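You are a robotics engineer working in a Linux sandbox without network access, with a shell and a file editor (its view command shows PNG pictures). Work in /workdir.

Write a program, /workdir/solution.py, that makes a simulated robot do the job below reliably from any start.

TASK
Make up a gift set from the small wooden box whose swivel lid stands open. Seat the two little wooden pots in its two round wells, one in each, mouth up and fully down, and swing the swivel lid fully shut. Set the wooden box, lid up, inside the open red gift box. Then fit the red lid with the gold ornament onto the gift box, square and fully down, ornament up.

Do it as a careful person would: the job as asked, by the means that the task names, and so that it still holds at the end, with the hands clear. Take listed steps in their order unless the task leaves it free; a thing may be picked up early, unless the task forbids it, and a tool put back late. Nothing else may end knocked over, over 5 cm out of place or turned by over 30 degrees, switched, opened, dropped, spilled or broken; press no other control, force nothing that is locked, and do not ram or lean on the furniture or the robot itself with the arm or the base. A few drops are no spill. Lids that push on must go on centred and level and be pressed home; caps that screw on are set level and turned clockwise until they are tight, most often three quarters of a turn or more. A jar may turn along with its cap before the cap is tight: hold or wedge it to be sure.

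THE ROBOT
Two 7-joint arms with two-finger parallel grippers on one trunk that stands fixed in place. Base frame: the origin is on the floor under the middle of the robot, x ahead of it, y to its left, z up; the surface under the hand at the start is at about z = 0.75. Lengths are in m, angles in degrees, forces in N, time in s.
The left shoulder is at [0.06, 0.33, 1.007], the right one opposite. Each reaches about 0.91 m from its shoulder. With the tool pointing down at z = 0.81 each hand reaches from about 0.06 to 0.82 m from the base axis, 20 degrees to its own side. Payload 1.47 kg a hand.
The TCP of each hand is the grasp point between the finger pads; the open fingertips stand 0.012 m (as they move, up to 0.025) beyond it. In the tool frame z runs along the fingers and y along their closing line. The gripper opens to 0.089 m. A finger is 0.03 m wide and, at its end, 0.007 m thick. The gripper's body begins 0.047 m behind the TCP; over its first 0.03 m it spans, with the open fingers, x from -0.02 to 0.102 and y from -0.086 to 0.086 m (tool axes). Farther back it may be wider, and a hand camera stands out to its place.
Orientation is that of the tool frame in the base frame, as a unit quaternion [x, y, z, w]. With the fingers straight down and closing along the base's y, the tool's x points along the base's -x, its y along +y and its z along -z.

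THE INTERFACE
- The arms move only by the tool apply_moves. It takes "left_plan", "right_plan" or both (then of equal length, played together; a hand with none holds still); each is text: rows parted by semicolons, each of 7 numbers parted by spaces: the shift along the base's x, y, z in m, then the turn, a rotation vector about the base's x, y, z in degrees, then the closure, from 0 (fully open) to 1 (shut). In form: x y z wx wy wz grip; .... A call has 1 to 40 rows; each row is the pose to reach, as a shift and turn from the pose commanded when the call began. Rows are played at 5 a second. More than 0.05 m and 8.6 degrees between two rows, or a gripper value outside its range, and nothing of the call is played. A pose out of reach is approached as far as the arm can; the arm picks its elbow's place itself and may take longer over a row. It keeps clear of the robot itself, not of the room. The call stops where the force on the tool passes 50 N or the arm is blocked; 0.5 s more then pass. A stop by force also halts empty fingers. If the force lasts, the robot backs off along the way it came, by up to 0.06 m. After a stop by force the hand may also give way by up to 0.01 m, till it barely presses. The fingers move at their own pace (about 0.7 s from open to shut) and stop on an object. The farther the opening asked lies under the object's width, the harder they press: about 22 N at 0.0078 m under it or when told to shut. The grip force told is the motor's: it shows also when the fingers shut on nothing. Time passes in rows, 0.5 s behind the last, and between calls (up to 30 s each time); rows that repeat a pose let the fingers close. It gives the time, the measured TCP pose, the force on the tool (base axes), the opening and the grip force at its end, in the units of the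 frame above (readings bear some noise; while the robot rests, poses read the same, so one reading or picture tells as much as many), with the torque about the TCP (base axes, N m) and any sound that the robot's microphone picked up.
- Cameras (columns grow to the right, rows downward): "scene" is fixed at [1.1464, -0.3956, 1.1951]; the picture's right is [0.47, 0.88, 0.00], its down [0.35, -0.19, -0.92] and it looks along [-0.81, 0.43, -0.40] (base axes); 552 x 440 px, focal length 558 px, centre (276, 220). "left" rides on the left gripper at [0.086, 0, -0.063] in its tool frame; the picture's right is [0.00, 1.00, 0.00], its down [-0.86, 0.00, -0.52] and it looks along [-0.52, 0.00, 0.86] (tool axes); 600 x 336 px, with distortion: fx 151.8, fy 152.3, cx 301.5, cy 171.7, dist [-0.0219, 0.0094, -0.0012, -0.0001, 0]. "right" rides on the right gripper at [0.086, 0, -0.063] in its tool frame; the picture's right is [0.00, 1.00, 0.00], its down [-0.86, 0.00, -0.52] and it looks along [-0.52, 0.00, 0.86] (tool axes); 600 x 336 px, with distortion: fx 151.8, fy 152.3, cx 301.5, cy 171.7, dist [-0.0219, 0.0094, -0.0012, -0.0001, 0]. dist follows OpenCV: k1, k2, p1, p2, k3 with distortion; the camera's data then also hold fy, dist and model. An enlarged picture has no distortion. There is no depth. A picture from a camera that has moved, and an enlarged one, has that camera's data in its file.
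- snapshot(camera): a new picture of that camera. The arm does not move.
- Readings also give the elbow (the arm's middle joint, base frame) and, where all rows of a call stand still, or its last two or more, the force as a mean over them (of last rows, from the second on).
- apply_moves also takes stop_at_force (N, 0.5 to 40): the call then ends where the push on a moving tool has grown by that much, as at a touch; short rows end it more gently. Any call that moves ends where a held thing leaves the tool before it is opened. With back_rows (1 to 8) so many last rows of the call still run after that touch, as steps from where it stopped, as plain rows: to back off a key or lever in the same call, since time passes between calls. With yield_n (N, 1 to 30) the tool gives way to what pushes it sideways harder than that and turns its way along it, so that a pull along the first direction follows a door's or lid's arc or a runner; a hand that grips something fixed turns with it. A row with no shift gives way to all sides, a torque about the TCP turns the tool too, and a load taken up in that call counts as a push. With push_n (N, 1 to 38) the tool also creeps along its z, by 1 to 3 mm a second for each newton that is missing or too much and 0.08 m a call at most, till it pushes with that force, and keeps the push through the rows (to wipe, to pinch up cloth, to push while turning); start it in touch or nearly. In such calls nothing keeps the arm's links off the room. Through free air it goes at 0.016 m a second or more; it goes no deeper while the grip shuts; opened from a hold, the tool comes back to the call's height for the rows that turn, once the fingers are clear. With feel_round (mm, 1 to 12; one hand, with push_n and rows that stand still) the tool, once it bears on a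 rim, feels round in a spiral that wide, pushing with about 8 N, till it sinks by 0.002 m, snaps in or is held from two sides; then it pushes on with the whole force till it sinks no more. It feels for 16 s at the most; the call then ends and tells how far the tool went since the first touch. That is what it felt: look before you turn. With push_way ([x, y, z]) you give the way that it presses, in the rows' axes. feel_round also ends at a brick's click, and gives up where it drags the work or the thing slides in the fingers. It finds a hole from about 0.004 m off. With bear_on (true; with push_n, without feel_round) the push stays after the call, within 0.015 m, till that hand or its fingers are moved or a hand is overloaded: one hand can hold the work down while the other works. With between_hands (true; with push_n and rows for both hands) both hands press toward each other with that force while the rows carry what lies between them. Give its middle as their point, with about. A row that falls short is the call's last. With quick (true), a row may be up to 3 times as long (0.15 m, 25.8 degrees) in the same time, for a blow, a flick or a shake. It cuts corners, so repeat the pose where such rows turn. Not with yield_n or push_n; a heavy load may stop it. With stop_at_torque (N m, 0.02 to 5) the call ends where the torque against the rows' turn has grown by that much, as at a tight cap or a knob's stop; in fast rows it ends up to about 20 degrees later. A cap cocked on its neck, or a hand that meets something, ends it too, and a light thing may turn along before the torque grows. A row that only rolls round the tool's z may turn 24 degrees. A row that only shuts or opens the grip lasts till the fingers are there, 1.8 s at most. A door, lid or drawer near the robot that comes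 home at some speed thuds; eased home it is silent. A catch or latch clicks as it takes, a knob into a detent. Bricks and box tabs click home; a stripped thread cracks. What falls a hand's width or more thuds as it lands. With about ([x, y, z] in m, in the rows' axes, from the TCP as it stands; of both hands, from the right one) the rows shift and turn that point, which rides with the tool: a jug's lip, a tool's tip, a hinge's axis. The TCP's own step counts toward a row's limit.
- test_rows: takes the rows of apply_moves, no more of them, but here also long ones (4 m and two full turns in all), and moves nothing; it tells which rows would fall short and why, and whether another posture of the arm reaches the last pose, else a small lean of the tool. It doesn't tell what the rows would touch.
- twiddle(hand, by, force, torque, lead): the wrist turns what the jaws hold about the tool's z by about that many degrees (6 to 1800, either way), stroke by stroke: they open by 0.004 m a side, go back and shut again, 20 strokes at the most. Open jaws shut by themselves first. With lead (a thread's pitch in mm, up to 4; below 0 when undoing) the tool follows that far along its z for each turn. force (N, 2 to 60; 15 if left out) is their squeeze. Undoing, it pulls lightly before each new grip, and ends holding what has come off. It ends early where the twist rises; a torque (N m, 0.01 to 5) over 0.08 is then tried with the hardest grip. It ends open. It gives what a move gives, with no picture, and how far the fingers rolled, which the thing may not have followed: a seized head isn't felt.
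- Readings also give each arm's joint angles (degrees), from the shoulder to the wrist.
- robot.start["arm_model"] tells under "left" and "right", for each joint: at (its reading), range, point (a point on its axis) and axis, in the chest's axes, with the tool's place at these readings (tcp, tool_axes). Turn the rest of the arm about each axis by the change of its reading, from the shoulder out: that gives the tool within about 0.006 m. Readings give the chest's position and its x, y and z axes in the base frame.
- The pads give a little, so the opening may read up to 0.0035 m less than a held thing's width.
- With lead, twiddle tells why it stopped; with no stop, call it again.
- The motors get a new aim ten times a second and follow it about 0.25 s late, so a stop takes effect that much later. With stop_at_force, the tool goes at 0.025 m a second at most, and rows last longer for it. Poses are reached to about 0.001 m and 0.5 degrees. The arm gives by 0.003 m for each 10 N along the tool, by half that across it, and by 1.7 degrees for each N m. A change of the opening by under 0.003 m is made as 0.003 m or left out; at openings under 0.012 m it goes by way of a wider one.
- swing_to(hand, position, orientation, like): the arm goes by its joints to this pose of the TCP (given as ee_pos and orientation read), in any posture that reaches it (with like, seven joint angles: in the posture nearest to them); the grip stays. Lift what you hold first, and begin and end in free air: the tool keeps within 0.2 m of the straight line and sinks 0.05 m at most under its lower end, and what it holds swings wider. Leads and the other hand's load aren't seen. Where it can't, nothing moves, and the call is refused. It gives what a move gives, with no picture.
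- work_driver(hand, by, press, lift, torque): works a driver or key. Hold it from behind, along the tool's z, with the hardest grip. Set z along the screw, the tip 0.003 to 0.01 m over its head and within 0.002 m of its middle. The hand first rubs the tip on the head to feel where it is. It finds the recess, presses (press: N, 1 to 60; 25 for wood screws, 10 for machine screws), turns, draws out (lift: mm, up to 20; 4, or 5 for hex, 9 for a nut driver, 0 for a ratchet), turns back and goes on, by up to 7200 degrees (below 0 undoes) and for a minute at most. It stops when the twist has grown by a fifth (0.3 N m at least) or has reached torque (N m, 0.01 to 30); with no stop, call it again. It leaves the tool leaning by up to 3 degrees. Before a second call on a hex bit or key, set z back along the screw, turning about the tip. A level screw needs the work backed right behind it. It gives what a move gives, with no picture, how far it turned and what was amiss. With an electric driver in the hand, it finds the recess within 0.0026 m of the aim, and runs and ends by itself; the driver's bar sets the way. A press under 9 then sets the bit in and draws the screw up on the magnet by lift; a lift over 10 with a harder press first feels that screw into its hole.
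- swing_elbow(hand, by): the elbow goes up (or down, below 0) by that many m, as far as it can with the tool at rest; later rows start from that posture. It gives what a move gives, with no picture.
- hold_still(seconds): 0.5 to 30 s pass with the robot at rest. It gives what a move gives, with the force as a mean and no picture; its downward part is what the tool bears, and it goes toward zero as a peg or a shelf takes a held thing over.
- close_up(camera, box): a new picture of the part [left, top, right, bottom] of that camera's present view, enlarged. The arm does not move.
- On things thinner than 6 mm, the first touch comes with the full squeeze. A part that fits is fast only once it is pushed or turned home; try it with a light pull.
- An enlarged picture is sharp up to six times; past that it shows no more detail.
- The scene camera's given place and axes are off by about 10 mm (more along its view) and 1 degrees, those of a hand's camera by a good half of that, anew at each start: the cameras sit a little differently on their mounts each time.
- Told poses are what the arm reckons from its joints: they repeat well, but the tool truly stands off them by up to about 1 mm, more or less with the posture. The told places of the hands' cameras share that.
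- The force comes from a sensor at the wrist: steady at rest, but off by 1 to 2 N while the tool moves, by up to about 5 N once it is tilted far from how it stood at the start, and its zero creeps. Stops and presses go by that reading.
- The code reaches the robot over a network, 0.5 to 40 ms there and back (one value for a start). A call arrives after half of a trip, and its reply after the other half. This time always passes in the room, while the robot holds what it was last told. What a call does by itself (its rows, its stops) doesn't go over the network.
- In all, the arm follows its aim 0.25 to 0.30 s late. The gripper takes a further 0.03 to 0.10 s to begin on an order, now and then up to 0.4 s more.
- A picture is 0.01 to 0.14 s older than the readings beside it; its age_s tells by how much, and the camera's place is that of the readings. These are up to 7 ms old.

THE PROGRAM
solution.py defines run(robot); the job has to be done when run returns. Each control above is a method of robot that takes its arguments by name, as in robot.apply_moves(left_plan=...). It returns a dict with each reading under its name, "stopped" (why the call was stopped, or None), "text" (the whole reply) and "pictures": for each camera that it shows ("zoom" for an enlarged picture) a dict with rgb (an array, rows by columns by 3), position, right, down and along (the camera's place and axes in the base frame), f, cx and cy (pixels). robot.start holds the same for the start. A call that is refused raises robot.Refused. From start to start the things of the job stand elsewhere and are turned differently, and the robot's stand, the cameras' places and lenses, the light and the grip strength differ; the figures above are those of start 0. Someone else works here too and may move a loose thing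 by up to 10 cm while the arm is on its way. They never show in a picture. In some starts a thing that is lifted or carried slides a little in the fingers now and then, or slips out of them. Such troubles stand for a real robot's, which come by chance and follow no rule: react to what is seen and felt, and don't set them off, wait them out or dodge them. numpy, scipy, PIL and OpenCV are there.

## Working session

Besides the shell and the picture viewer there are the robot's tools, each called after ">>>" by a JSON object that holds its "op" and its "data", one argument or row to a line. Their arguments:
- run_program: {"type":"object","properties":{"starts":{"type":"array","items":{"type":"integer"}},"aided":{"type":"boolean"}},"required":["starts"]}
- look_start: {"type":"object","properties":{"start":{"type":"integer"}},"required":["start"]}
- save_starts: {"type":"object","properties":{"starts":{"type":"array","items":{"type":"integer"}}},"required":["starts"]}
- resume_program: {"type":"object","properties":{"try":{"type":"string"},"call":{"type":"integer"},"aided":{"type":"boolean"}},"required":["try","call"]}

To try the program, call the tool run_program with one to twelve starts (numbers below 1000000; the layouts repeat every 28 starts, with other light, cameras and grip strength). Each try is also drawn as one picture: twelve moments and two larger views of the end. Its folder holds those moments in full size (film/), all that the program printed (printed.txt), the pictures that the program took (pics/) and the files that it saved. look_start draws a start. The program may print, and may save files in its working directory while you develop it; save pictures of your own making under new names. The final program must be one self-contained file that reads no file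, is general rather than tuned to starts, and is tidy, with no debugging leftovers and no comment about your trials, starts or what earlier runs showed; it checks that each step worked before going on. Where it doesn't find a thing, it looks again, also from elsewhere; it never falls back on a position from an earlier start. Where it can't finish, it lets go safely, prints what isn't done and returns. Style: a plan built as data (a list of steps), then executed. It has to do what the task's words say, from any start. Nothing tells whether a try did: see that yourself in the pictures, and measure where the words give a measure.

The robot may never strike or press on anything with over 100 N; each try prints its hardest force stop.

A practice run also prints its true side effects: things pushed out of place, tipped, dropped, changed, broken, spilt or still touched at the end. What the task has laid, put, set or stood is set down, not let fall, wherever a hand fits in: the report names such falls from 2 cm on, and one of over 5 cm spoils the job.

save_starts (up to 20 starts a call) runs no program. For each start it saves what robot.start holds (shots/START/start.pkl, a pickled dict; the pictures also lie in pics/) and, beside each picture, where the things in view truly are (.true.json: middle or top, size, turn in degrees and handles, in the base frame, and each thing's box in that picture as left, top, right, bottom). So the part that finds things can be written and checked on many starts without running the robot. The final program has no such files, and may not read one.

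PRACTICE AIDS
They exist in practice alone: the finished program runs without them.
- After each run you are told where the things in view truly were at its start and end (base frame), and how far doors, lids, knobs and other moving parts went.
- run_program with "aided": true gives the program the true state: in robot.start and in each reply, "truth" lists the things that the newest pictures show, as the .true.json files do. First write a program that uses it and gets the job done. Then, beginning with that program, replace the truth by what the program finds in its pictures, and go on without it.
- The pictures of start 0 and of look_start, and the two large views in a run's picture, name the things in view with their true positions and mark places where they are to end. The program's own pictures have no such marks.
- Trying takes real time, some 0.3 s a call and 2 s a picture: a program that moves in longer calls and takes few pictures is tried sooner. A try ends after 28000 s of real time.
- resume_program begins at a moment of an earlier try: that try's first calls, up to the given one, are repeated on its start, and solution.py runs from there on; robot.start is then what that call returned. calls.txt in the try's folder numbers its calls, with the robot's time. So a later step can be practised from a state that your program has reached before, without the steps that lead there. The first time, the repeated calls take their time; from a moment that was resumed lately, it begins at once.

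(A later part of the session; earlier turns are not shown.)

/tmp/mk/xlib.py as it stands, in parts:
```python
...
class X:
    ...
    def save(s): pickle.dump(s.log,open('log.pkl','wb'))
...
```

```bash
cd /workdir; cat dev/p7_plan.py; sed -n 96,124p runs/037_start66/trace.txt | cut -c1-420
```

```text
# ------------------------------------------------------------------ the plan
# survey finds the things that the action needs; done tells whether the step holds.
Step = namedtuple("Step", "title hand survey action done")
ATTEMPTS = 7
PLAN = [
    Step("seat a pot in the well by the pin", "right", survey_wooden_things,
         partial(seat_pot, index=0), partial(Bench.has_pot, index=0)),
    Step("seat a pot in the other well", "right", survey_wooden_things,
         partial(seat_pot, index=1), partial(Bench.has_pot, index=1)),
    Step("swing the swivel lid shut", "right", survey_wooden_things, shut_case, Bench.is_shut),
    Step("set the wooden box in the gift box", "right", survey_wooden_things,
         pack_case, Bench.is_packed),
    Step("fit the red lid on the gift box", "left", survey_red_things, fit_cover, Bench.is_covered),
]


def ready_arm(bench, name, swapped=False):
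    arm = bench.take_arm(name, swapped)
    if not arm.calibrated:
        calibrate(bench, arm)
    return arm


def attempt(bench, title, action):
    """Does an action; returns the trouble that ended it, or None."""
    try:
        action()
    except (Trouble, bench.robot.Refused) as trouble:
        print(f"{title}: {trouble}")
        return trouble
    return None


def empty_hands(bench, for_other_hand):
    means = [hand_over] * for_other_hand + [put_aside, let_go]
    for arm, action in product((bench.left, bench.right), means):
        if arm.load:
            attempt(bench, f"set down the {arm.load.name}", partial(action, bench, arm))


def execute(bench, plan):
    """Works at the first step that does not hold, until all do; returns the steps left undone."""
    attempts, swaps, surveyed = Counter(), Counter(), None
    while True:
        first = next((i for i, step in enumerate(plan) if not step.done(bench)), None)
        if first is None and surveyed:
            return []
        step = plan[-1 if first is None else first]
        if attempts[step.title] >= ATTEMPTS:
            return plan[plan.index(step):]
        if surveyed is step.survey:
            swapped = swaps[step.title] % 2
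            trouble = attempt(bench, step.title,
                              lambda: step.action(bench, ready_arm(bench, step.hand, swapped)))
            attempts[step.title] += 1
            swaps[step.title] += isinstance(trouble, NoWay)
            empty_hands(bench, isinstance(trouble, NoWay))
            if not trouble:
                continue
        trouble = attempt(bench, step.title, lambda: step.survey(bench, ready_arm(bench, step.hand)))
        attempts[step.title] += 3 * bool(trouble)
        surveyed = None if trouble else step.survey


def run(robot):
    bench = Bench(robot)
    undone = execute(bench, PLAN)
    for arm in (bench.left, bench.right):
        attempt(bench, f"withdraw the {arm.name} hand", arm.park)
    print("Not done: " + "; ".join(step.title for step in undone) if undone
          else "The gift set is made up.")
      fit Case [ 0.6848 -0.2178  0.75  ] [13.5 15.1] 0.56 83.0 d [-1.   1.4  0. ] 
      fit Case [ 0.6822 -0.2795  0.75  ] [-64.7  93.3] 0.47 104.0 d [-0.7 -0.9  0. ] 
      fit Case [ 0.6753 -0.2082  0.75  ] [207.8   0.8] 0.95 122.0 d [ 2.7 -2.4  0. ] 
      fit Case [ 0.6752 -0.208   0.75  ] [207.6   1. ] 0.90 111.0 d [ 6.1 -6.   0. ] 
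      fit Case [ 0.6669 -0.1994  0.75  ] [193.5  15. ] 0.59 84.0 d [ 1.  -1.4  0. ] 
      fit Case [ 0.6764 -0.1312  0.75  ] [104.2 104.4] 0.46 112.0 d [0.3 0.2 0. ] 
72 114.8 shut_case>make_room>draw_out>drag>lean_in>rise>move [0.6579, -0.2174, 0.9193] yaw -151.4 w 0.0888 j3/7 -9.7 -20.9
73 115.9 shut_case>make_room>draw_out>drag>lean_in>swing [0.6524, -0.2103, 0.9199] yaw -168.5 w 0.0888 j3/7 0.4 0.3
74 117.8 shut_case>make_room>draw_out>drag>lean_in>travel [0.6524, -0.2106, 0.8452] yaw -120.3 w 0.0 j3/7 8.4 -45.1
75 118.5 shut_case>make_room>draw_out>drag>lean_in>move [0.6525, -0.2106, 0.8453] yaw -119.9 w 0.0 j3/7 8.5 -45.4
76 119.4 shut_case>make_room>draw_out>drag>lean_in>move [0.6774, -0.211, 0.8446] yaw -119.9 w 0.0 j3/7 8.2 -45.9
77 122.8 shut_case>make_room>draw_out>drag>feel [0.678, -0.2106, 0.8072] yaw -119.9 w 0.0 j3/7 7.9 -45.6 stopped in row 14 (right hand): the force on the tool changed by as much as was asked; the
78 124.1 shut_case>make_room>draw_out>drag [0.6751, -0.2107, 0.807] yaw -119.7 w 0.0 j3/7 8.0 -45.6 heard: thud
79 125.7 shut_case>make_room>draw_out>drag [0.6693, -0.2146, 0.8075] yaw -119.8 w 0.0 j3/7 7.9 -45.6 stops so far: 1, the hardest at 50 N stopped in row 4 (right hand): the force on the tool passed its limit at 50 N (the reading
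80 127.0 shut_case>make_room>draw_out>drag [0.6672, -0.2137, 0.8071] yaw -119.5 w 0.0 j3/7 8.1 -45.7 stops so far: 1, the hardest at 50 N
81 128.3 shut_case>make_room>draw_out>drag [0.6591, -0.2159, 0.8071] yaw -119.4 w 0.0 j3/7 8.2 -45.8 stops so far: 1, the hardest at 50 N
82 129.6 shut_case>make_room>draw_out>drag [0.6518, -0.2201, 0.8073] yaw -119.5 w 0.0 j3/7 8.3 -46.0 stops so far: 1, the hardest at 50 N
83 130.5 shut_case>make_room>draw_out>drag>rise>move [0.6455, -0.2258, 0.832] yaw -119.7 w 0.0 j3/7 8.6 -46.5 stops so far: 1, the hardest at 50 N
84 131.2 shut_case>make_room>study_case>approach>travel>rise>move [0.6452, -0.2261, 0.845] yaw -119.7 w 0.0 j3/7 8.7 -46.7 stops so far: 1, the hardest at 50 N
85 132.8 shut_case>make_room>study_case>approach>travel [0.6385, -0.2317, 0.8457] yaw -155.0 w 0.062 j3/7 2.4 -14.2 stops so far: 1, the hardest at 50 N
86 close_up shut_case>make_room>study_case>approach>look_at_case>close_up
      fit Case [ 0.6454 -0.2275  0.75  ] [25.7  3. ] 0.25 30.0 d [7.2 3.1 0. ] 
87 snapshot shut_case>make_room>study_case>approach>look_at_case>snapshot
88 135.6 shut_case>make_room>study_case>approach>travel [0.6626, -0.2306, 0.8448] yaw -146.6 w 0.062 j3/7 4.0 -22.6 stops so far: 1, the hardest at 50 N
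89 close_up shut_case>make_room>study_case>approach>look_at_case>close_up
      fit Case [ 0.6636 -0.2308  0.75  ] [18.5 31.9] 1.00 163.5 d [0.3 0.  0. ] 
90 136.8 shut_case>approach>travel [0.6281, -0.2318, 0.8451] yaw -129.3 w 0.062 j3/7 7.3 -38.0 stops so far: 1, the hardest at 50 N
91 close_up shut_case>approach>look_at_case>close_up
      fit Case [ 0.6634 -0.2311  0.75  ] [18.6 31.7] 0.99 176.5 d [-0.2 -0.3  0. ] 
```

```bash
cd /workdir; sed -n 76,97p runs/037_start66/trace.txt | cut -c1-260; ls runs/037_start66 runs/037_start66/pics | head -80; cat runs/037_start66/printed.txt; grep -l "draw_out" runs/037_*/trace.txt; grep -c "make_room" runs/037_*/trace.txt
```

```text
57 89.4 seat_pot>press_into_well>rise>move [0.6886, -0.1929, 0.8161] yaw -114.5 w 0.04 j3/7 -3.9 -55.1
58 90.5 seat_pot>press_into_well>move [0.6896, -0.1925, 0.8162] yaw -114.5 w 0.0 j3/7 -3.9 -55.0
59 94.2 seat_pot>press_into_well>feel [0.6894, -0.1918, 0.7934] yaw -114.5 w 0.0 j3/7 -3.6 -55.0 stopped in row 15 (right hand): the force on the tool changed by as much as was asked; the
60 95.3 seat_pot>press_into_well>rise>move [0.6888, -0.1918, 0.8449] yaw -114.5 w 0.0 j3/7 -3.5 -54.7
61 96.8 seat_pot>press_into_well>set_opening [0.689, -0.1917, 0.845] yaw -114.5 w 0.0624 j3/7 -3.5 -54.7
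62 close_up seat_pot>press_into_well>close_up
      fit Case [ 0.6703 -0.2052  0.75  ] [ 35.  119.7] 0.97 168.5 d [0.1 0.2 0. ] 
63 100.0 shut_case>approach>travel [0.6135, -0.2547, 0.8444] yaw -25.3 w 0.0624 j3/7 13.3 -142.4
64 close_up shut_case>approach>look_at_case>close_up
      fit Case [ 0.671  -0.2044  0.75  ] [ 35.3 120. ] 0.97 187.5 d [0.7 0.8 0. ] 
65 102.8 shut_case>descend>feel [0.6141, -0.2525, 0.8023] yaw -25.0 w 0.0624 j3/7 12.7 -141.5
66 104.1 shut_case>pinch>set_opening [0.6142, -0.2524, 0.8024] yaw -25.0 w 0.048 j3/7 12.5 -141.0
67 109.2 shut_case [0.6591, -0.218, 0.8021] yaw -151.5 w 0.048 j3/7 -9.2 -22.2
68 110.7 shut_case>set_opening [0.659, -0.218, 0.8021] yaw -151.4 w 0.062 j3/7 -9.2 -22.2
69 111.8 shut_case>rise>move [0.6583, -0.2173, 0.8421] yaw -151.4 w 0.062 j3/7 -9.5 -21.7
70 113.2 shut_case>set_opening [0.6584, -0.2172, 0.8413] yaw -151.4 w 0.0888 j3/7 -9.5 -21.7
71 close_up shut_case>look_at_case>close_up
      fit Case [ 0.6753 -0.2082  0.75  ] [29.4 -0.8] 0.95 123.0 d [ 4.3 -3.8  0. ] 
      fit Case [ 0.6782 -0.2106  0.75  ] [24.9  3.7] 1.00 120.5 d [-0.9  0.8  0. ] 
      fit Case [ 0.6782 -0.2106  0.75  ] [24.9  3.7] 1.00 120.5 d [-4.4  4.5  0. ] 
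      fit Case [ 0.6848 -0.2178  0.75  ] [13.5 15.1] 0.56 83.0 d [-1.   1.4  0. ] 
      fit Case [ 0.6822 -0.2795  0.75  ] [-64.7  93.3] 0.47 104.0 d [-0.7 -0.9  0. ] 
runs/037_start66:
calls.txt
film
film.png
log.pkl
pics
printed.txt
solution.py
trace.txt

runs/037_start66/pics:
000_left.json
000_left.png
000_right.json
000_right.png
000_scene.json
000_scene.png
004_right.json
004_right.png
006_right.json
006_right.png
008_right.json
008_right.png
011_zoom.json
011_zoom.png
013_zoom.json
013_zoom.png
015_zoom.json
015_zoom.png
017_zoom.json
017_zoom.png
020_zoom.json
020_zoom.png
023_right.json
023_right.png
025_right.json
025_right.png
028_right.json
028_right.png
031_zoom.json
031_zoom.png
038_zoom.json
038_zoom.png
041_zoom.json
041_zoom.png
052_zoom.json
052_zoom.png
054_zoom.json
054_zoom.png
061_zoom.json
061_zoom.png
064_zoom.json
064_zoom.png
075_zoom.json
075_zoom.png
077_zoom.json
077_zoom.png
086_zoom.json
086_zoom.png
104_zoom.json
104_zoom.png
105_right.json
105_right.png
107_zoom.json
107_zoom.png
110_zoom.json
110_zoom.png
118_zoom.json
118_zoom.png
121_zoom.json
121_zoom.png
127_zoom.json
127_zoom.png
137_zoom.json
137_zoom.png
141_left.json
141_left.png
143_left.json
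143_left.png
145_zoom.json
The gift set is made up.
cpu 26
runs/037_start66/trace.txt
runs/037_start72/trace.txt
runs/037_start65/trace.txt:0
runs/037_start66/trace.txt:18
runs/037_start67/trace.txt:0
runs/037_start68/trace.txt:0
runs/037_start69/trace.txt:15
runs/037_start70/trace.txt:0
runs/037_start71/trace.txt:0
runs/037_start72/trace.txt:0
runs/037_start73/trace.txt:0
runs/037_start74/trace.txt:0
runs/037_start75/trace.txt:4
runs/037_start76/trace.txt:0
```

```bash
cd /workdir; cat dev/p2_vision.py dev/p3_search.py
```

```text
# ------------------------------------------------------------------ pictures
class View:
    """A picture from a hand camera, with the correction of that camera's mount."""

    def __init__(self, picture, mount, screens=()):
        self.picture, self.mount, self.screens = picture, mount, list(screens)
        self.rgb = cv2.GaussianBlur(np.asarray(picture["rgb"], np.float32), (0, 0), 0.8)
        self.eye, self.axes = self.pose(mount)

    def pose(self, mount):
        axes = np.stack([self.picture[k] for k in ("right", "down", "along")], 1)
        return self.picture["position"] + axes @ mount[:3], axes @ turn(mount[3:])

    def project(self, points, mount=None):
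        eye, axes = (self.eye, self.axes) if mount is None else self.pose(mount)
        lens, seen = self.picture, (points - eye) @ axes
        depth = np.maximum(seen[..., 2], 1e-3)
        x, y = seen[..., 0] / depth, seen[..., 1] / depth
        if "dist" in lens:
            k1, k2, p1, p2, k3 = lens["dist"]
            r = np.minimum(x * x + y * y, 9.0)
            gain = 1 + r * (k1 + r * (k2 + r * k3))
            x, y = (x * gain + 2 * p1 * x * y + p2 * (r + 2 * x * x),
                    y * gain + p1 * (r + 2 * y * y) + 2 * p2 * x * y)
        return np.stack([lens["cx"] + lens["f"] * x,
                         lens["cy"] + lens.get("fy", lens["f"]) * y], -1) - 0.5

    def scale(self, points):
        """Pixels to a metre at these points."""
        return self.picture["f"] / np.maximum((points - self.eye) @ self.axes[:, 2], 0.02)

    def shows(self, points, screens=()):
        pixels = self.project(points)
        shown = np.all((pixels > 2) & (pixels < np.array(self.rgb.shape[1::-1]) - 3), -1)
        for block in [*self.screens, *screens]:
            shown &= ~block.hides(self.eye, points)
        return shown

    def sample(self, pixels):
        where = np.clip(pixels, -1, 2000).astype(np.float32).reshape(len(pixels), -1, 2)
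        colours = cv2.remap(self.rgb, where, None, cv2.INTER_LINEAR,
                            borderMode=cv2.BORDER_REPLICATE)
        return colours.reshape(*pixels.shape[:-1], 3)

    def colours(self, points, screens=()):
        """The colours at those of the points that are in sight."""
        return self.sample(self.project(points))[self.shows(points, screens)]


def is_red(rgb):
    return (rgb[..., 0] > 2.2 * rgb[..., 1] + 12) & (rgb[..., 2] > 0.7 * rgb[..., 1] - 4)


def is_blue(rgb):
    return rgb[..., 2] > 1.7 * rgb[..., 0] + 25


# Colour mixes in which a thing is brighter than what lies round it.
WOOD_TONES = np.array([[0.5, 0.5, 0.0], [0.0, 1.5, -1.5]])
RED_TONES = np.array([[1.0, -1.0, 0.0]])


# -------------------------------------------------------------------- shapes
# Points on a thing's edges, each edge's direction, the way from its bright side
# to its dark one, and how much it counts (0 where it cannot be seen).
Outline = namedtuple("Outline", "points along outward weight")
FAINT = 0.03


def joined(*outlines):
    return Outline(*(np.concatenate(part) for part in zip(*outlines)))


def screened(outline, block, eye):
    return outline._replace(weight=outline.weight * ~block.hides(eye, outline.points))


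def _cube_edges():
    rows = []
    for axis, count in ((0, 36), (1, 24), (2, 4)):
        along, one, other = np.roll(np.eye(3), -axis, 0)
        for a, b, t in product((1, -1), (1, -1), np.linspace(-1, 1, count + 2)[1:-1]):
            rows.append((a * one + b * other + t * along, along, a * one, b * other))
    return np.array(rows).transpose(1, 0, 2)


CUBE_EDGES = _cube_edges()
ON_TOP = CUBE_EDGES[0, :, 2] == 1


def block_outline(block, eye, screen=None):
    """The silhouette of a cuboid; its lower edges lie in shade and are faint."""
    spots, along, one, other = CUBE_EDGES
    sight = block.local(eye) - spots * block.half
    shown = ((sight * one).sum(1) > 0) != ((sight * other).sum(1) > 0)
    points = block.world(spots * block.half)
    if screen is not None:
        shown &= ~screen.hides(eye, eye + 2 * (points - eye))
    return Outline(points, along @ block.axes.T, (one + other) @ block.axes.T,
                   shown * np.where(ON_TOP, 1.0, FAINT))


def top_outline(block):
    spots, along, one, other = CUBE_EDGES[:, ON_TOP]
    return Outline(block.world(spots * block.half), along @ block.axes.T,
                   ((one + other) * (1, 1, 0)) @ block.axes.T, np.ones(len(spots)))


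def hole_outline(centre, radius, count, axes=np.eye(3)):
    ring = circle(count) @ axes.T
    return Outline(centre + radius * ring, np.cross(axes[:, 2], ring), -ring, np.ones(count))


def top_edges(size):
    """Points and outward normals round the top of a cuboid of that size."""
    spots, _, one, other = CUBE_EDGES
    return (spots * size / 2)[ON_TOP, :2], (one + other)[ON_TOP, :2]


class Pot:
    """A pot's silhouette; its pose is x, y and z of its middle, and its mouth's yaw and tilt."""
    tones, slack, steps = WOOD_TONES, 0.0006, np.array([1e-3] * 3 + [4.0] * 2)

    @staticmethod
    def standing(place, foot, yaw=0.0, tilt=0.0):
        return np.array([*place[:2], foot + (POT_RADIUS if tilt == 90 else POT_HEIGHT / 2), yaw, tilt])

    @staticmethod
    def foot(pose):
        return pose[2] - Pot.standing(pose, 0.0, *pose[3:])[2]

    @staticmethod
    def flipped(pose):
        return np.array([*pose[:3], pose[3] + 180, 180 - pose[4]])

    @staticmethod
    def axes(pose):
        return about_z(pose[3]) @ turn([0, pose[4], 0])

    @staticmethod
    def blocks(pose):
        half = np.array([0.94 * POT_RADIUS, 0.42 * POT_RADIUS, POT_HEIGHT / 2])
        return [Block(pose[:3], Pot.axes(pose) @ about_z(angle), half) for angle in (0, 45, 90, 135)]

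    @staticmethod
    def outline(pose, eye):
        sight, axes = unit(pose[:3] - eye), Pot.axes(pose)
        across = unit(np.cross(sight, [1.0, 0.0, 0.01]))
        ring = circle(48) @ np.stack([across, np.cross(sight, across), sight])
        normal = unit(ring - sight * 0.9 * POT_RADIUS / np.linalg.norm(pose[:3] - eye)) @ axes
        bulge = np.array([POT_BULGE, POT_BULGE, POT_HEIGHT / 2])
        points = (POT_RADIUS - POT_BULGE) * unit(normal * (1, 1, 0)) + bulge * unit(normal * bulge)
        return Outline(pose[:3] + points @ axes.T, np.cross(sight, ring), ring, np.ones(48))


class Mouth(Pot):
    """The mouth of a pot."""

    @staticmethod
    def outline(pose, eye):
        axes = Pot.axes(pose)
        edge = hole_outline(pose[:3] + axes[:, 2] * (POT_HEIGHT / 2 - 0.0005), POT_MOUTH, 32, axes)
        return edge._replace(weight=edge.weight * (unit(eye - pose[:3]) @ axes[:, 2] > 0.25))


class WholePot(Pot):
    """A pot with its mouth, against any background."""
    tones = np.vstack([WOOD_TONES, -WOOD_TONES])

    @staticmethod
    def outline(pose, eye):
        return joined(Pot.outline(pose, eye), Mouth.outline(pose, eye))


class Case:
    """The wooden box; its pose is x, y and z of its foot, its yaw and the lid's angle."""
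    tones, slack, steps = WOOD_TONES, 0.0006, np.array([1e-3] * 3 + [1.0] * 2)

    @staticmethod
    def pin(pose):
        return pose[:2] + about_z(pose[3])[:2, :2] @ PIN

    @staticmethod
    def under_lid(place, foot, yaw, angle):
        """The pose in which the lid, open by that angle, has this place and yaw."""
        arms = (about_z(yaw) - about_z(yaw - angle))[:2, :2] @ PIN
        return np.array([*(place[:2] + arms), foot, yaw - angle, angle])

    @staticmethod
    def well(pose, index):
        return np.array([*(pose[:2] + WELLS[index] * heading(pose[3])), pose[2] + CASE[2]])

    @staticmethod
    def wells(pose):
        return [hole_outline(Case.well(pose, index), WELL_RADIUS, 40) for index in (0, 1)]

    @staticmethod
    def blocks(pose):
        lid_axes = about_z(pose[3] + pose[4])
        lid_centre = [*(Case.pin(pose) - lid_axes[:2, :2] @ PIN), pose[2] + CASE[2] + SWIVEL[2] / 2]
        return [Block(pose[:3] + UP * CASE[2] / 2, about_z(pose[3]), CASE / 2),
                Block(np.array(lid_centre), lid_axes, SWIVEL / 2)]

    @staticmethod
    def outline(pose, eye):
        body, lid = Case.blocks(pose)
        wells = screened(joined(*Case.wells(pose)), lid.grown(0.001), eye)
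        return joined(block_outline(body, eye, lid.grown(-0.0002)),
                      block_outline(lid, eye, body.grown(-0.0002)), wells)


class BoxedCase(Case):
    """The wooden box in the gift box: only its top stands out, bluer than the lining."""
    tones, slack = np.array([[0.0, 0.0, 1.0]]), 0.001

    @staticmethod
    def outline(pose, eye):
        body, lid = Case.blocks(pose)
        below = joined(top_outline(body), *Case.wells(pose))
        return joined(top_outline(lid), screened(below, lid.grown(0.003), eye))


class Gift:
    """The gift box; its pose is x, y and z of its top, its yaw and its tilts about x and y."""
    size, tones, slack, steps = GIFT, RED_TONES, 0.0012, np.array([1e-3] * 3 + [0.5] * 3)

    @classmethod
    def blocks(cls, pose):
        axes = turn([pose[4], pose[5], 0]) @ about_z(pose[3])
        return [Block(pose[:3] - axes[:, 2] * cls.size[2] / 2, axes, cls.size / 2)]

    @classmethod
    def outline(cls, pose, eye):
        """The silhouette less its foot in the shade, and the near rim's inner edge."""
        edge = block_outline(cls.blocks(pose)[0], eye)
        near = (ON_TOP & (edge.weight == 0))[:, None]
        inward = -edge.outward * (1, 1, 0)
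        return Outline(edge.points + near * GIFT_WALL * inward + np.outer(~ON_TOP, UP * 0.003),
                       edge.along, np.where(near, inward, edge.outward),
                       np.maximum(edge.weight, FAINT * ON_TOP))


class Cover(Gift):
    """The red lid, by the edges of its top."""
    size, slack = COVER, 0.0006

    @classmethod
    def outline(cls, pose, eye):
        return top_outline(cls.blocks(pose)[0])


NAMES = {Pot: "pot", Case: "wooden box", Gift: "gift box", Cover: "red lid"}


# ------------------------------------------------------------------- fitting
# share: of the edge points in sight, those that the picture bears out; count: their number.
# Of the faint ones, no more than half are expected and counted.
Fit = namedtuple("Fit", "pose share count mount")
Match = namedtuple("Match", "index pixels normals weight faint sought")


def match_edges(view, shape, pose, reach, screens):
    """Seeks each edge point of the shape across its edge, up to reach away."""
    edge = shape.outline(pose, view.eye)
    index = np.flatnonzero((edge.weight > 0) & view.shows(edge.points, screens))
    if not len(index):
        return Match(index, np.zeros((0, 2)), np.zeros((0, 2)), np.zeros(0), index, np.zeros(2))
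    faint = (edge.weight[index] < 1).astype(int)
    points = edge.points[index]
    pixels = view.project(points)
    along = unit(view.project(points + 1e-4 * edge.along[index]) - pixels)
    normals = along[:, ::-1] * (1, -1)
    outward = view.project(points + 1e-4 * edge.outward[index]) - pixels
    normals *= np.sign((normals * outward).sum(1, keepdims=True))
    span = np.maximum(reach * view.scale(points), 2.5)[:, None]
    offsets = np.arange(-np.ceil(span.max()) - 2, np.ceil(span.max()) + 3)
    line = pixels[:, None] + offsets[:, None] * normals[:, None]
    tone = sum(view.sample(line + k * along[:, None]) for k in (-1.5, 0, 1.5)) / 3 @ shape.tones.T
    fall, offsets = (tone[:, :-2] - tone[:, 2:]).max(2) / 2, offsets[2:-2]
    before, here, after = fall[:, :-2], fall[:, 1:-1], fall[:, 2:]
    peak = (here >= before) & (here > after) & (here > 2.0) & (np.abs(offsets) <= span)
    merit = peak * np.sqrt(np.abs(here)) * np.exp(-0.7 * (offsets / span) ** 2)
    best = np.arange(len(index)), merit.argmax(1)
    bend = np.minimum(before[best] - 2 * here[best] + after[best], -1e-6)
    shift = offsets[best[1]] + 0.5 * (before[best] - after[best]) / bend
    found = peak[best]
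    return Match(index[found], (pixels + shift[:, None] * normals)[found], normals[found],
                 (edge.weight[index] * np.minimum(here[best] / 10, 1))[found],
                 faint[found], np.bincount(faint, minlength=2))


def fit(views, shape, pose, free, reach=0.004, screens=(), pinned=(0, 0, 0), calibrate=False):
    """Fits the free parts of a pose, and on demand the camera's mount, to the pictures.

    The thing is not shifted along the pinned direction.
    """
    size = len(pose)
    state = np.concatenate([pose, views[0].mount])
    free = [*free, *(range(size, size + 6) if calibrate else ())]
    steps = np.diag([*shape.steps, *[1e-3] * 3, *[0.2] * 3])[free]
    steps[:, :3] -= np.outer(steps[:, :3] @ pinned, pinned)

    def misses(state):
        return np.concatenate([
            ((view.project(shape.outline(state[:size], view.eye).points[m.index], state[size:])
              - m.pixels) * m.normals).sum(1) for view, m in zip(views, matches)])

    for span in np.geomspace(reach, 0.0012, 3 + int(reach / 0.003)):
        for view in views:
            view.eye, view.axes = view.pose(state[size:])
        matches = [match_edges(view, shape, state[:size], span, screens) for view in views]
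        weight = np.concatenate([m.weight for m in matches])
        if len(weight) < 8:
            return Fit(np.array(pose), 0.0, 0, views[0].mount)
        scale = np.mean([view.scale(state[:3]) for view in views])
        miss = misses(state)
        slope = np.stack([(misses(state + 0.1 * step) - miss) / 0.1 for step in steps], 1)
        change = np.zeros(len(free))
        for spread in np.geomspace(0.6, 0.2, 6) * max(span * scale, 3.0):
            trust = weight / (1 + ((miss + slope @ change) / spread) ** 2) ** 2
            change = -np.linalg.solve((slope.T * trust) @ slope + 0.01 * np.eye(len(free)),
                                      (slope.T * trust) @ miss)
        state = state + change @ steps
    scales = np.concatenate([view.scale(shape.outline(state[:size], view.eye).points[m.index])
                             for view, m in zip(views, matches)])
    close = np.abs(misses(state)) < np.maximum(0.9, shape.slack * np.maximum(scales, scale))
    borne_out = np.bincount(np.concatenate([m.faint for m in matches])[close], minlength=2)
    expected = sum(m.sought for m in matches) * (1, 0.5)
    count = np.minimum(borne_out, expected).sum()
    return Fit(state[:size], count / expected.sum(), count, state[size:])


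# ----------------------------------------------------------------- searching
WORK_AREA = np.array([[0.28, -0.40], [0.86, 0.62]])


def around(place, radius):
    return np.array([place[:2] - radius, place[:2] + radius])


def plan_view(view, area, height, pitch):
    """A grid on a level plane, the colours seen there and which of them are in sight."""
    x, y = np.meshgrid(*(np.arange(lo, hi, pitch) for lo, hi in area.T), indexing="ij")
    grid = np.stack([x, y, np.full_like(x, height)], -1)
    return grid, view.sample(view.project(grid)), view.shows(grid)


def sweep(view, area, height, tones, edges, yaws, count, pitch=0.002):
    """The places and yaws at which a flat outline best lies on the picture's edges."""
    grid, rgb, shown = plan_view(view, area, height, pitch)
    tone = cv2.GaussianBlur(rgb @ tones.sum(0).astype(np.float32), (0, 0), 0.7)
    fall = -np.array(np.gradient(tone))
    fall *= shown / (np.hypot(*fall) + 8)
    half = int(np.linalg.norm(edges[0], axis=1).max() / pitch) + 2
    best, best_yaw = np.full(tone.shape, -1.0), np.zeros(tone.shape)
    for yaw in yaws:
        points, normals = (part @ about_z(yaw)[:2, :2].T for part in edges)
        kernel = np.zeros((2 * half + 1, 2 * half + 1, 2), np.float32)
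        np.add.at(kernel, tuple(np.round(points / pitch).astype(int).T + half), normals)
        score = sum(cv2.filter2D(fall[i], -1, kernel[..., i], borderType=cv2.BORDER_CONSTANT)
                    for i in (0, 1)) / len(points)
        best_yaw[score > best] = yaw
        best = np.maximum(best, score)
    peaks = []
    while len(peaks) < count and best.max() > 0.1:
        cell = np.unravel_index(best.argmax(), best.shape)
        peaks.append((grid[cell], best_yaw[cell]))
        best[np.linalg.norm(grid - grid[cell], axis=-1) < 5 * pitch] = -1
    return peaks


def glance(view, shape, pose):
    """A quick measure of how well an outline lies on the picture's edges."""
    edge = shape.outline(pose, view.eye)
    inner, outer = (view.sample(view.project(edge.points + by * edge.outward * (1, 1, 0)))
                    for by in (-0.003, 0.003))
    fall = (inner - outer) @ shape.tones.sum(0)
    return float((edge.weight * fall / (np.abs(fall) + 20)).sum())


def merit(found):
    return found.count * found.share ** 2


def red_share(view, points, screens=()):
    colours = view.colours(points, screens)
    return is_red(colours).mean() if len(colours) > 3 else np.nan


def looks_wooden(view, points, screens=()):
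    colours = view.colours(points, screens)
    if len(colours) < 4:
        return False
    red, green, blue = np.median(colours, 0)
    return green > 60 and 0.85 * green < red < 1.45 * green and blue < 1.02 * green


def fit_red(view, shape, guess, reaches, screens=(), quarters=(0, 90), pinned=(0, 0, 0)):
    """The gift box or the red lid near a guess, or None; off the table it may be tilted."""
    free = [0, 1, 3] if guess[2] == TABLE + shape.size[2] else range(6)
    found = max((fit([view], shape, guess + (0, 0, 0, quarter, 0, 0), free, reach, screens, pinned)
                 for quarter, reach in product(quarters, reaches)), key=merit)
    return found if found.share > 0.8 and found.count >= 24 else None


def has_right_top(view, shape, pose, screens):
    """Tells the pale inside of the gift box from the red top of its lid."""
    block = shape.blocks(pose)[0]
    if shape is Cover:
        rings = np.vstack([circle(24) * 0.7, circle(24) * 0.9])
        return red_share(view, block.world((rings + UP) * block.half), screens) > 0.95
    face = np.array(list(product(np.linspace(-0.9, 0.9, 9), np.linspace(-0.9, 0.9, 9), [1])))
    return red_share(view, block.world(face * block.half), screens) < 0.78


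def search_red(view, shape, area, screens=(), lifts=(0.0,)):
    peaks = [peak for lift in lifts
             for peak in sweep(view, area, TABLE + shape.size[2] + lift, RED_TONES,
                               top_edges(shape.size), range(0, 180, 3), 8, pitch=0.004)]
    fits = [fit_red(view, shape, np.array([*place, yaw, 0, 0]), [0.010], screens)
            for place, yaw in peaks]
    return max((found for found in fits if found and has_right_top(view, shape, found.pose, screens)),
               key=merit, default=None)


def case_shape(foot):
    return Case if foot == TABLE else BoxedCase


def fit_case(view, guess, reach, screens=(), free=(0, 1, 3, 4)):
    """The wooden box near a guess, or None."""
    shape = case_shape(guess[2])
    found = fit([view], shape, guess, free, reach, screens)
    if found.share > 0.55 and found.pose[4] < 5:
        # The lid alone looks much like the shut box, which may yet peep out at either end.
        lid = Case.blocks(found.pose)[1]
        guesses = []
        for half in (0, 180):
            poses = [Case.under_lid(lid.centre, guess[2], yaw_of(lid.axes) + half, angle)
                     for angle in range(5, 136, 3)]
            guesses += [*poses[:5:2], max(poses[6:], key=partial(glance, view, shape))]
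        ajar = max((fit([view], shape, other, free, 0.005, screens) for other in guesses), key=merit)
        if ajar.pose[4] > 3 and ajar.share > 0.9 and merit(ajar) > 0.97 * merit(found):
            found = ajar
    body, lid = Case.blocks(found.pose)
    ledges = np.array(list(product((-0.9, 0, 0.9), (-0.8, 0.8), [1])))
    tops = np.vstack([lid.world((circle(16) * 0.7 + UP) * lid.half), body.world(ledges * body.half)])
    good = found.share > 0.66 and found.count >= 60 and -5 < found.pose[4] < 140
    return found if good and (found.count > 130 or looks_wooden(view, tops, screens)) else None


def search_case(view, area, screens=(), foot=TABLE):
    shape, ring = case_shape(foot), circle(40)[:, :2]
    points, normals = top_edges(CASE)
    body = (np.vstack([points, *(ring * WELL_RADIUS + (x, 0) for x in WELLS)]),
            np.vstack([normals, -ring, -ring]))
    yaws, angles, guesses = range(0, 180, 5), range(0, 136, 3), []
    for place, yaw in sweep(view, area, foot + CASE[2], shape.tones, body, yaws, 3):
        guesses.append([np.array([*place[:2], foot, yaw + half, angle])
                        for half, angle in product((0, 180), angles)])
    for place, yaw in sweep(view, area, foot + CASE[2] + SWIVEL[2], shape.tones,
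                            top_edges(SWIVEL), yaws, 3):
        guesses.append([Case.under_lid(place, foot, yaw + half, angle)
                        for half, angle in product((0, 180), angles)])
    # Each group begins with the lid shut, which leaves too little of the box to judge at a glance.
    fits = [fit_case(view, guess, 0.006, screens) for group in guesses
            for guess in (group[0], max(group, key=partial(glance, view, shape)))]
    return max(filter(None, fits), key=merit, default=None)


def shows_mouth(view, pot, screens=()):
    """Whether the pot is dark where this pose has its mouth."""
    inside, rim = (pot[:3] + (circle(16) * k * POT_MOUTH + UP * POT_HEIGHT / 2) @ Pot.axes(pot).T
                   for k in (0.7, 1.2))
    if pot[4] == 90:
        # On edge the bottom lies in shade too, but only the mouth has a sharp rim.
        inside, rim = (view.sample(view.project(points)).sum(1) for points in (inside, rim))
        return np.mean(inside < 0.69 * rim) > 0.15
    body = pot[:3] + 0.75 * (Pot.outline(pot, view.eye).points - pot[:3])
    inside, body = (view.colours(points, screens).sum(1) for points in (inside, body))
    return min(len(inside), len(body)) > 4 and np.median(inside) < 0.87 * np.percentile(body, 80)


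def fit_pot(view, place, foot, reach, screens=()):
    """A pot that stands near a place, whichever way up, or None."""
    shape = Pot if foot < TABLE + 0.001 else WholePot
    for yaw, tilt in [(0, 0), (0, 180), *product(range(0, 360, 72), [90])]:
        found = fit([view], shape, Pot.standing(place, foot, yaw, tilt),
                    [0, 1, 3] if tilt == 90 else [0, 1], reach, screens)
        pot = found.pose
        body = pot[:3] + 0.75 * (Pot.outline(pot, view.eye).points - pot[:3])
        share, count = (0.85, 30) if tilt else (0.7, 14)
        if found.share > share and found.count >= count and looks_wooden(view, body, screens):
            if Pot.axes(pot)[:, 2] @ (view.eye - pot[:3]) < 0:
                pot = Pot.flipped(pot)
            return found._replace(pose=pot if shows_mouth(view, pot, screens) else Pot.flipped(pot))
    return None


def search_pots(view, area, screens=(), foot=TABLE):
    ring = circle(48)[:, :2]
    peaks = (sweep(view, area, foot + POT_HEIGHT / 2, WOOD_TONES, (ring * POT_RADIUS, ring), [0], 10)
             + sweep(view, area, foot + POT_RADIUS, WOOD_TONES, (ring * (0.010, POT_RADIUS), ring),
                     range(0, 180, 45), 4)
             + sweep(view, area, foot + POT_HEIGHT, WOOD_TONES, (ring * POT_MOUTH, -ring), [0], 6))
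    fits = [fit_pot(view, place, foot, 0.005, screens) for place, _ in peaks]
    return sorted(filter(None, fits), key=merit, reverse=True)


def is_seated(view, case, index):
    """Whether a pot shows its mouth level, just as high as on the floor of this well."""
    well = Case.well(case, index)
    for nudge in [np.zeros(3), *0.002 * circle(4)]:
        found = fit([view], Mouth, Pot.standing(well + nudge, case[2] + WELL_FLOOR), [0, 1], 0.003)
        top = found.pose[:3] + UP * POT_HEIGHT / 2
        inside, rim = (view.colours(top + circle(24) * POT_MOUTH * k).sum(1) for k in (0.75, 1.2))
        if (found.share > 0.7 and distance(top, well) < WELL_RADIUS - POT_RADIUS + 0.0015
                and min(len(inside), len(rim)) > 4 and np.median(inside) < 0.9 * np.median(rim)):
            return True
    return False


def table_limits(views):
    """The x of the table's pale front edge and of the foot of the stacked parcels."""
    area, pitch = np.array([[0.28, -0.45], [0.95, 0.25]]), 0.002
    plans = [plan_view(view, area, TABLE, pitch) for view in views]
    rgb, shown = (np.concatenate([plan[i] for plan in plans], 1) for i in (1, 2))
    x = plans[0][0][:, 0, 0]
    tone = rgb @ WOOD_TONES.sum(0)
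    rise = np.clip(tone[3:] - tone[:-3], 0, 80) * shown[3:] * shown[:-3]
    blue = (is_blue(rgb) & shown).sum(1) > 0.04 / pitch
    front = x[1 + rise[x[3:] < 0.6].sum(1).argmax()]
    return front, x[blue & (x > front + 0.2)].min(initial=WORK_AREA[1, 0]) - 0.004
```

```bash
cd /workdir; cat dev/L.py; cat dev/t13.py; cat dev/p9_debug.py; cd runs/037_start66/pics; python3 -c "
from PIL import Image
ims=[Image.open(f) for f in ['077_zoom.png','086_zoom.png','104_zoom.png','107_zoom.png']]
print([i.size for i in ims])
W=sum(i.size[0] for i in ims[:2]);H=max(i.size[1] for i in ims)
m=Image.new('RGB',(1300,2*H))
for k,i in enumerate(ims): m.paste(i,((k%2)*650,(k//2)*H))
m.save('/workdir/dev/m.png')"
```

```text
import sys,pickle; sys.path.insert(0,'/workdir/dev')
from gift import *
import gift
def load(run):
    return {e['n']:e for e in pickle.load(open(f'/workdir/runs/{run}/log.pkl','rb'))}
def view(e):
    m=0.0015 if e['cal'] else 0.006
    return View(e['pic'],e['mount'],[b.grown(m) for b in hand_blocks(e['pos'],e['axes'],e['width'])[:6]])
def draw(e,items=(),w=420):
    v=view(e); im=np.array(e['pic']['rgb'])[...,::-1].copy(); s=w/im.shape[1]
    im=cv2.resize(im,None,fx=s,fy=s,interpolation=cv2.INTER_AREA)
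    for shape,pose in items:
        o=shape.outline(pose,v.eye)
        for p in v.project(o.points[(o.weight>0)&v.shows(o.points)]): cv2.circle(im,tuple(int(round(x)) for x in (p+.5)*s-.5),1,(0,255,0),-1)
    cv2.putText(im,str(e['n']),(3,14),0,.5,(0,255,255),1); return im
def mont(ims,cols,fn='/workdir/dev/m.png'):
    rows=[]
    for i in range(0,len(ims),cols):
        r=ims[i:i+cols]; h=max(x.shape[0] for x in r)
        rows.append(np.hstack([np.pad(x,((0,h-x.shape[0]),(0,0),(0,0))) for x in r]))
    w=max(r.shape[1] for r in rows)
    cv2.imwrite(fn,np.vstack([np.pad(r,((0,0),(0,w-r.shape[1]),(0,0))) for r in rows]))
def truth(e,name): return [t for t in e['truth'] or [] if t['name']==name and 'centre' in t and t['centre'][0]<.8]
np.set_printoptions(suppress=True,linewidth=170,precision=4)
def show(e,shape,p,w=600,screens=()):
    v=view(e); im=draw(e,[(shape,p)],w); s=w/e['pic']['rgb'].shape[1]
    for q in match_edges(v,shape,p,.0012,screens).pixels: cv2.circle(im,tuple(int(x) for x in (q+.5)*s),1,(255,255,0),-1)
    return im
from L import *
import glob
from multiprocessing import Pool
def one(r):
  r=r.split('/')[3]; E=load(r); s=''
  for n,e in E.items():
    if e['case'] is None or e['case'][4]>20 or e['st'][-1]!='close_up' or not ({'pack_case','shut_case','inspect_case'}&set(e['st'])) or not e['cal']: continue
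    b=Bench.__new__(Bench); b.__dict__.update({k:e[k] for k in('gift','cover','case','front','back','pots')}); v=view(e)
    if e['held']: continue
    f=fit_case(v,b.case,.007,[k.grown(.002) for k in b.obstacles(b.case)[1:]])
    t=[x['now'] for x in truth(e,'swivel lid') if distance(x['centre'],b.case)<.03]
    s+=' -' if not f else '.' if t and abs(f.pose[4]-t[0])<1.5 else ' %s%.1f/%s(%.2f) '%('B'*int(b.case[2]>.751),f.pose[4],t,f.share)
  return r[1:3]+r[9:]+s
print(*Pool().map(one,sorted(glob.glob('/workdir/runs/02[58]*/log.pkl')+glob.glob('/workdir/runs/03[01]*/log.pkl'))),sep=' | ')


# ---- practice wrapper
import pickle, traceback, time as _time
_run = run
INJECT={}
class _Spy:
    def __init__(s, r):
        s._r=r; s.start=r.start; s.Refused=r.Refused; s.log=[]; s.f=open('trace.txt','w'); s.n=0; s.tr={}
        s.rng=np.random.default_rng(int(np.asarray(r.start['pictures']['left']['rgb']).sum())); s.left=dict(INJECT)
    def inject(s,st,kw):
        h='left' if 'left_plan' in kw else 'right'; a=getattr(_B[0],h)
        if st[-2:]!=['approach','travel'] or not a.load or not s.left.get(a.load.name): return None
        rows=[r.split() for r in kw[h+'_plan'].split(';')]
        if np.linalg.norm(np.array(rows[-1][:2],float))<.05: return None
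        s.left[a.load.name]-=1; f=s.rng.uniform(.45,1); R=np.array(rows,float); g=R[0,6]; R0=np.vstack([[0]*6+[g],R]); x=f*len(R)
        T=[*range(1,int(x)+1),x]; R=np.array([[np.interp(t,range(len(R0)),c) for c in R0.T] for t in T]); o=R[-1].copy(); o[6]=max(g-.25,0)
        P=lambda R:'; '.join(' '.join('%.5f'%v for v in r) for r in R)
        s._r.apply_moves(**{h+'_plan':P([*R,o,o])}); rep=dict(s._r.apply_moves(**{h+'_plan':P([[0]*6+[g]]*2)})); s.n+=2
        rep['stopped']='injected'; rep['text']+='\nINJECTED left the tool'; return rep
    def __getattr__(s, name):
        def call(**kw):
            st=[f.name for f in traceback.extract_stack()[:-1]]; st=[n for n in st[st.index('run')+2:] if n not in('execute','attempt','<lambda>','play','follow','ready_arm','hover')]
            rep=s.inject(st,kw) if INJECT and name=='apply_moves' else None
            if rep is None: rep=getattr(s._r,name)(**kw); s.n+=1
            h=kw.get('hand') or kw.get('camera') or ('left' if 'left_plan' in kw else 'right')
            if rep.get('pictures'):
                a=getattr(_B[0],h); b=_B[0]
                s.log.append(dict(n=s.n,st=st,hand=h,pic=list(rep['pictures'].values())[0],truth=rep.get('truth'),pos=a.position,axes=a.axes,width=a.width,mount=a.mount,cal=a.calibrated,held=[tuple(x) for x in a.held()],gift=b.gift,cover=b.cover,case=b.case,pots=list(b.pots),front=b.front,back=b.back))
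                print(s.n,name,'>'.join(st),file=s.f)
                for t in rep.get('truth') or []:
                    if t['name'] in('wooden pot','swivel lid','filled wooden box','red gift box lid','red gift box') and 'centre' in t and t['centre'][0]<0.8:
                        k=(t['name'],tuple(t['centre']),t.get('yaw'),t.get('tilt'),t.get('now'))
                        if k not in s.tr: s.tr[k]=1; print('      T',*k,'rel',np.round((t['centre']-a.position)@a.axes*1e3,1) if a.load else '',file=s.f)
            else:
                snd=[l[:90] for l in rep['text'].split('\n') if not l.startswith(('left_','right_','chest','clock','left joints','right joints'))]
                print(s.n,rep['clock'],'>'.join(st),rep[h+'_ee_pos'],'yaw %.1f'%yaw_of(Rotation.from_quat(rep[h+'_orientation']).as_matrix()),'w',rep[h+'_width'],'j3/7',rep[h+'_joint angles'][2],rep[h+'_joint angles'][6],*snd,file=s.f)
            s.f.flush(); return rep
        return call
_B=[]
DRAW=0
if DRAW:
    _rf=reach_for; _done=set()
    def reach_for(bench,arm,shape,*a):
        pose=bench.pots[0] if shape is Pot else bench.case if shape is Case else bench.cover
        k=(shape,len(bench.seated))
        if k not in _done and pose[0]>bench.front+(.22 if shape is Cover else .16) and k!=(Case,0):
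            _done.add(k); b=bench.back
            if shape is not Cover: bench.back=max(skin(shape.blocks(pose))[:,0].max()+.002,pose[0]+.025)
            w=way_to_draw(bench,arm,shape,pose); print('forced draw',NAMES[shape],w and (w[0].lean,np.round(w[-1].place-w[0].place,3)))
            try:
                if w: (shift_pot if shape is Pot else drag)(bench,arm,w); pose[:2]+=(w[-1].place-w[0].place)[:2]
            finally: bench.back=b
        return _rf(bench,arm,shape,*a)
def run(robot):
    global fit
    spy=_Spy(robot); init=Bench.__init__; f0=fit
    def i2(self,r): _B.append(self); init(self,r)
    Bench.__init__=i2
    def f2(views,shape,pose,*a,**k):
        o=f0(views,shape,pose,*a,**k)
        if not any(f.name.startswith(('search','is_seated')) for f in traceback.extract_stack()) and (shape not in(Mouth,WholePot) or o.share<.8):
            print('      fit',shape.__name__,np.round(o.pose[:3],4),np.round(o.pose[3:],1),'%.2f'%o.share,o.count,'d',np.round((o.pose-pose)[:3]*1e3,1),np.round(o.mount,4) if k.get('calibrate') else '',file=spy.f)
        return o
    fit=f2
    try: _run(spy)
    finally:
        spy.f.close(); pickle.dump(spy.log,open('log.pkl','wb')); print('cpu %.0f'%_time.process_time())
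[(600, 332), (600, 332), (600, 332), (600, 332)]
```

View /workdir/dev/m.png

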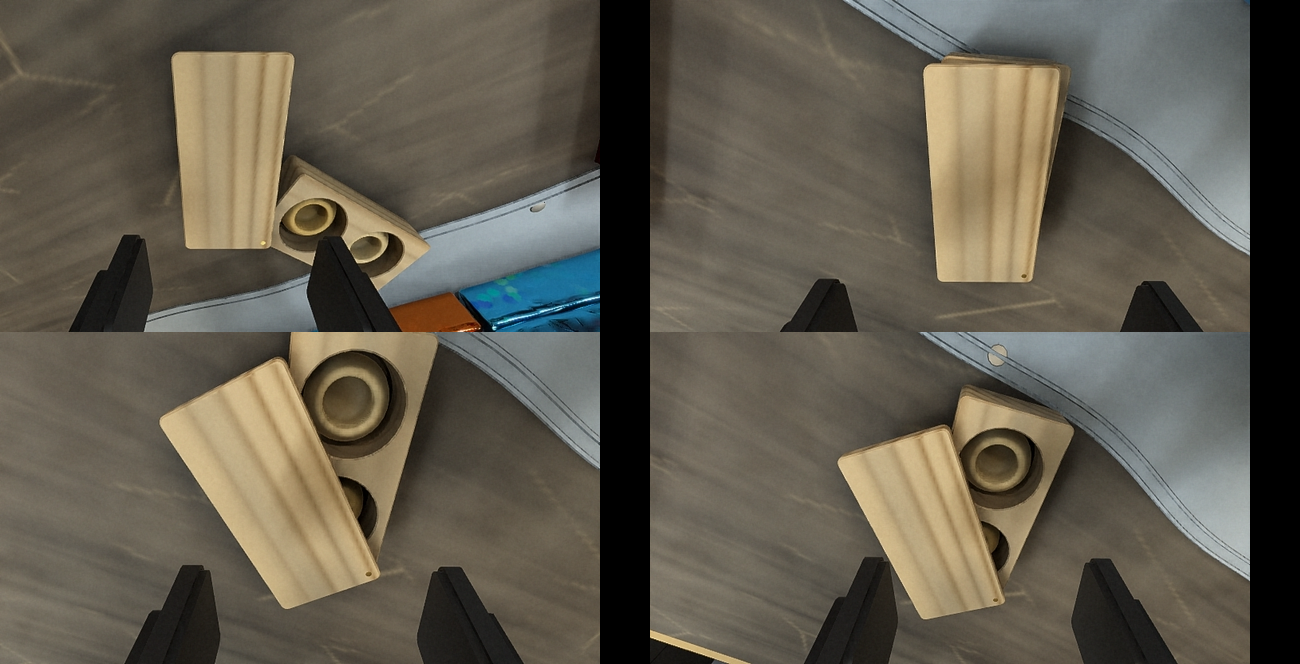

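```bash
cd /workdir; cat dev/harness.py; sed -n 86,100p runs/037_start66/calls.txt | cut -c1-200; sed -n 109p runs/037_start66/trace.txt; cat /tmp/mock1.txt; cat runs/037_start70/printed.txt runs/037_start75/printed.txt runs/037_start72/printed.txt
```

```text
import pickle
LOG=[]
def boot(robot,hand,mount,opening=None):
    st=dict(robot.hold_still(seconds=.5)); st['pictures']={h:robot.snapshot(camera=h)['pictures'][h] for h in SIDE}
    class R:
        start=st; Refused=robot.Refused
        def __getattr__(s,n): return getattr(robot,n)
    b=Bench(R()); a=getattr(b,hand); a.mount=np.array(mount); a.calibrated=True
    if opening is not None: a.opening=opening
    return b,a
def true(robot,cam,name,near):
    return min((t for t in robot.snapshot(camera=cam)['truth'] if t['name']==name and 'centre' in t),key=lambda t:distance(t['centre'],near))
86 132.8 s close_up
87 132.8 s snapshot
88 135.6 s apply_moves
89 135.6 s close_up
90 136.8 s apply_moves
91 136.8 s close_up
92 139.6 s apply_moves
93 140.7 s apply_moves
94 143.2 s apply_moves
95 144.7 s apply_moves
96 145.8 s apply_moves
97 146.9 s apply_moves
98 147.0 s close_up
99 147.9 s apply_moves
100 149.2 s apply_moves
79 125.7 shut_case>make_room>draw_out>drag [0.6693, -0.2146, 0.8075] yaw -119.8 w 0.0 j3/7 7.9 -45.6 stops so far: 1, the hardest at 50 N stopped in row 4 (right hand): the force on the tool passed its limit at 50 N (the reading
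move:case 22 clean of 28 
28 FAIL ['30 moved case'] ['the pot is not where it was', 'Not done: seat a pot in the other well; ']
32 ok ['27 moved case', '27 HIT case'] ['the fingers met something on their way down']
39 ok ['30 moved case', '79 DRAG MISSED', '92 LOAD case RAMMED'] ['the right hand cannot get there']
46 FAIL ['28 moved case', '28 HIT case'] ['the fingers met something on their way down', 'the pot is not where it was', 'Not done: seat a pot in the other well; ']
50 ok ['30 moved case', '70 HIT case'] []
52 ok ['30 moved case', '85 HIT case'] []

seat a pot in the well by the pin: the fingers did not close on the pot
seat a pot in the other well: the pot is not where it was
The gift set is made up.
cpu 92
seat a pot in the well by the pin: the fingers met something on their way down
The gift set is made up.
cpu 38
seat a pot in the other well: the fingers did not close on the pot
The gift set is made up.
cpu 40
```

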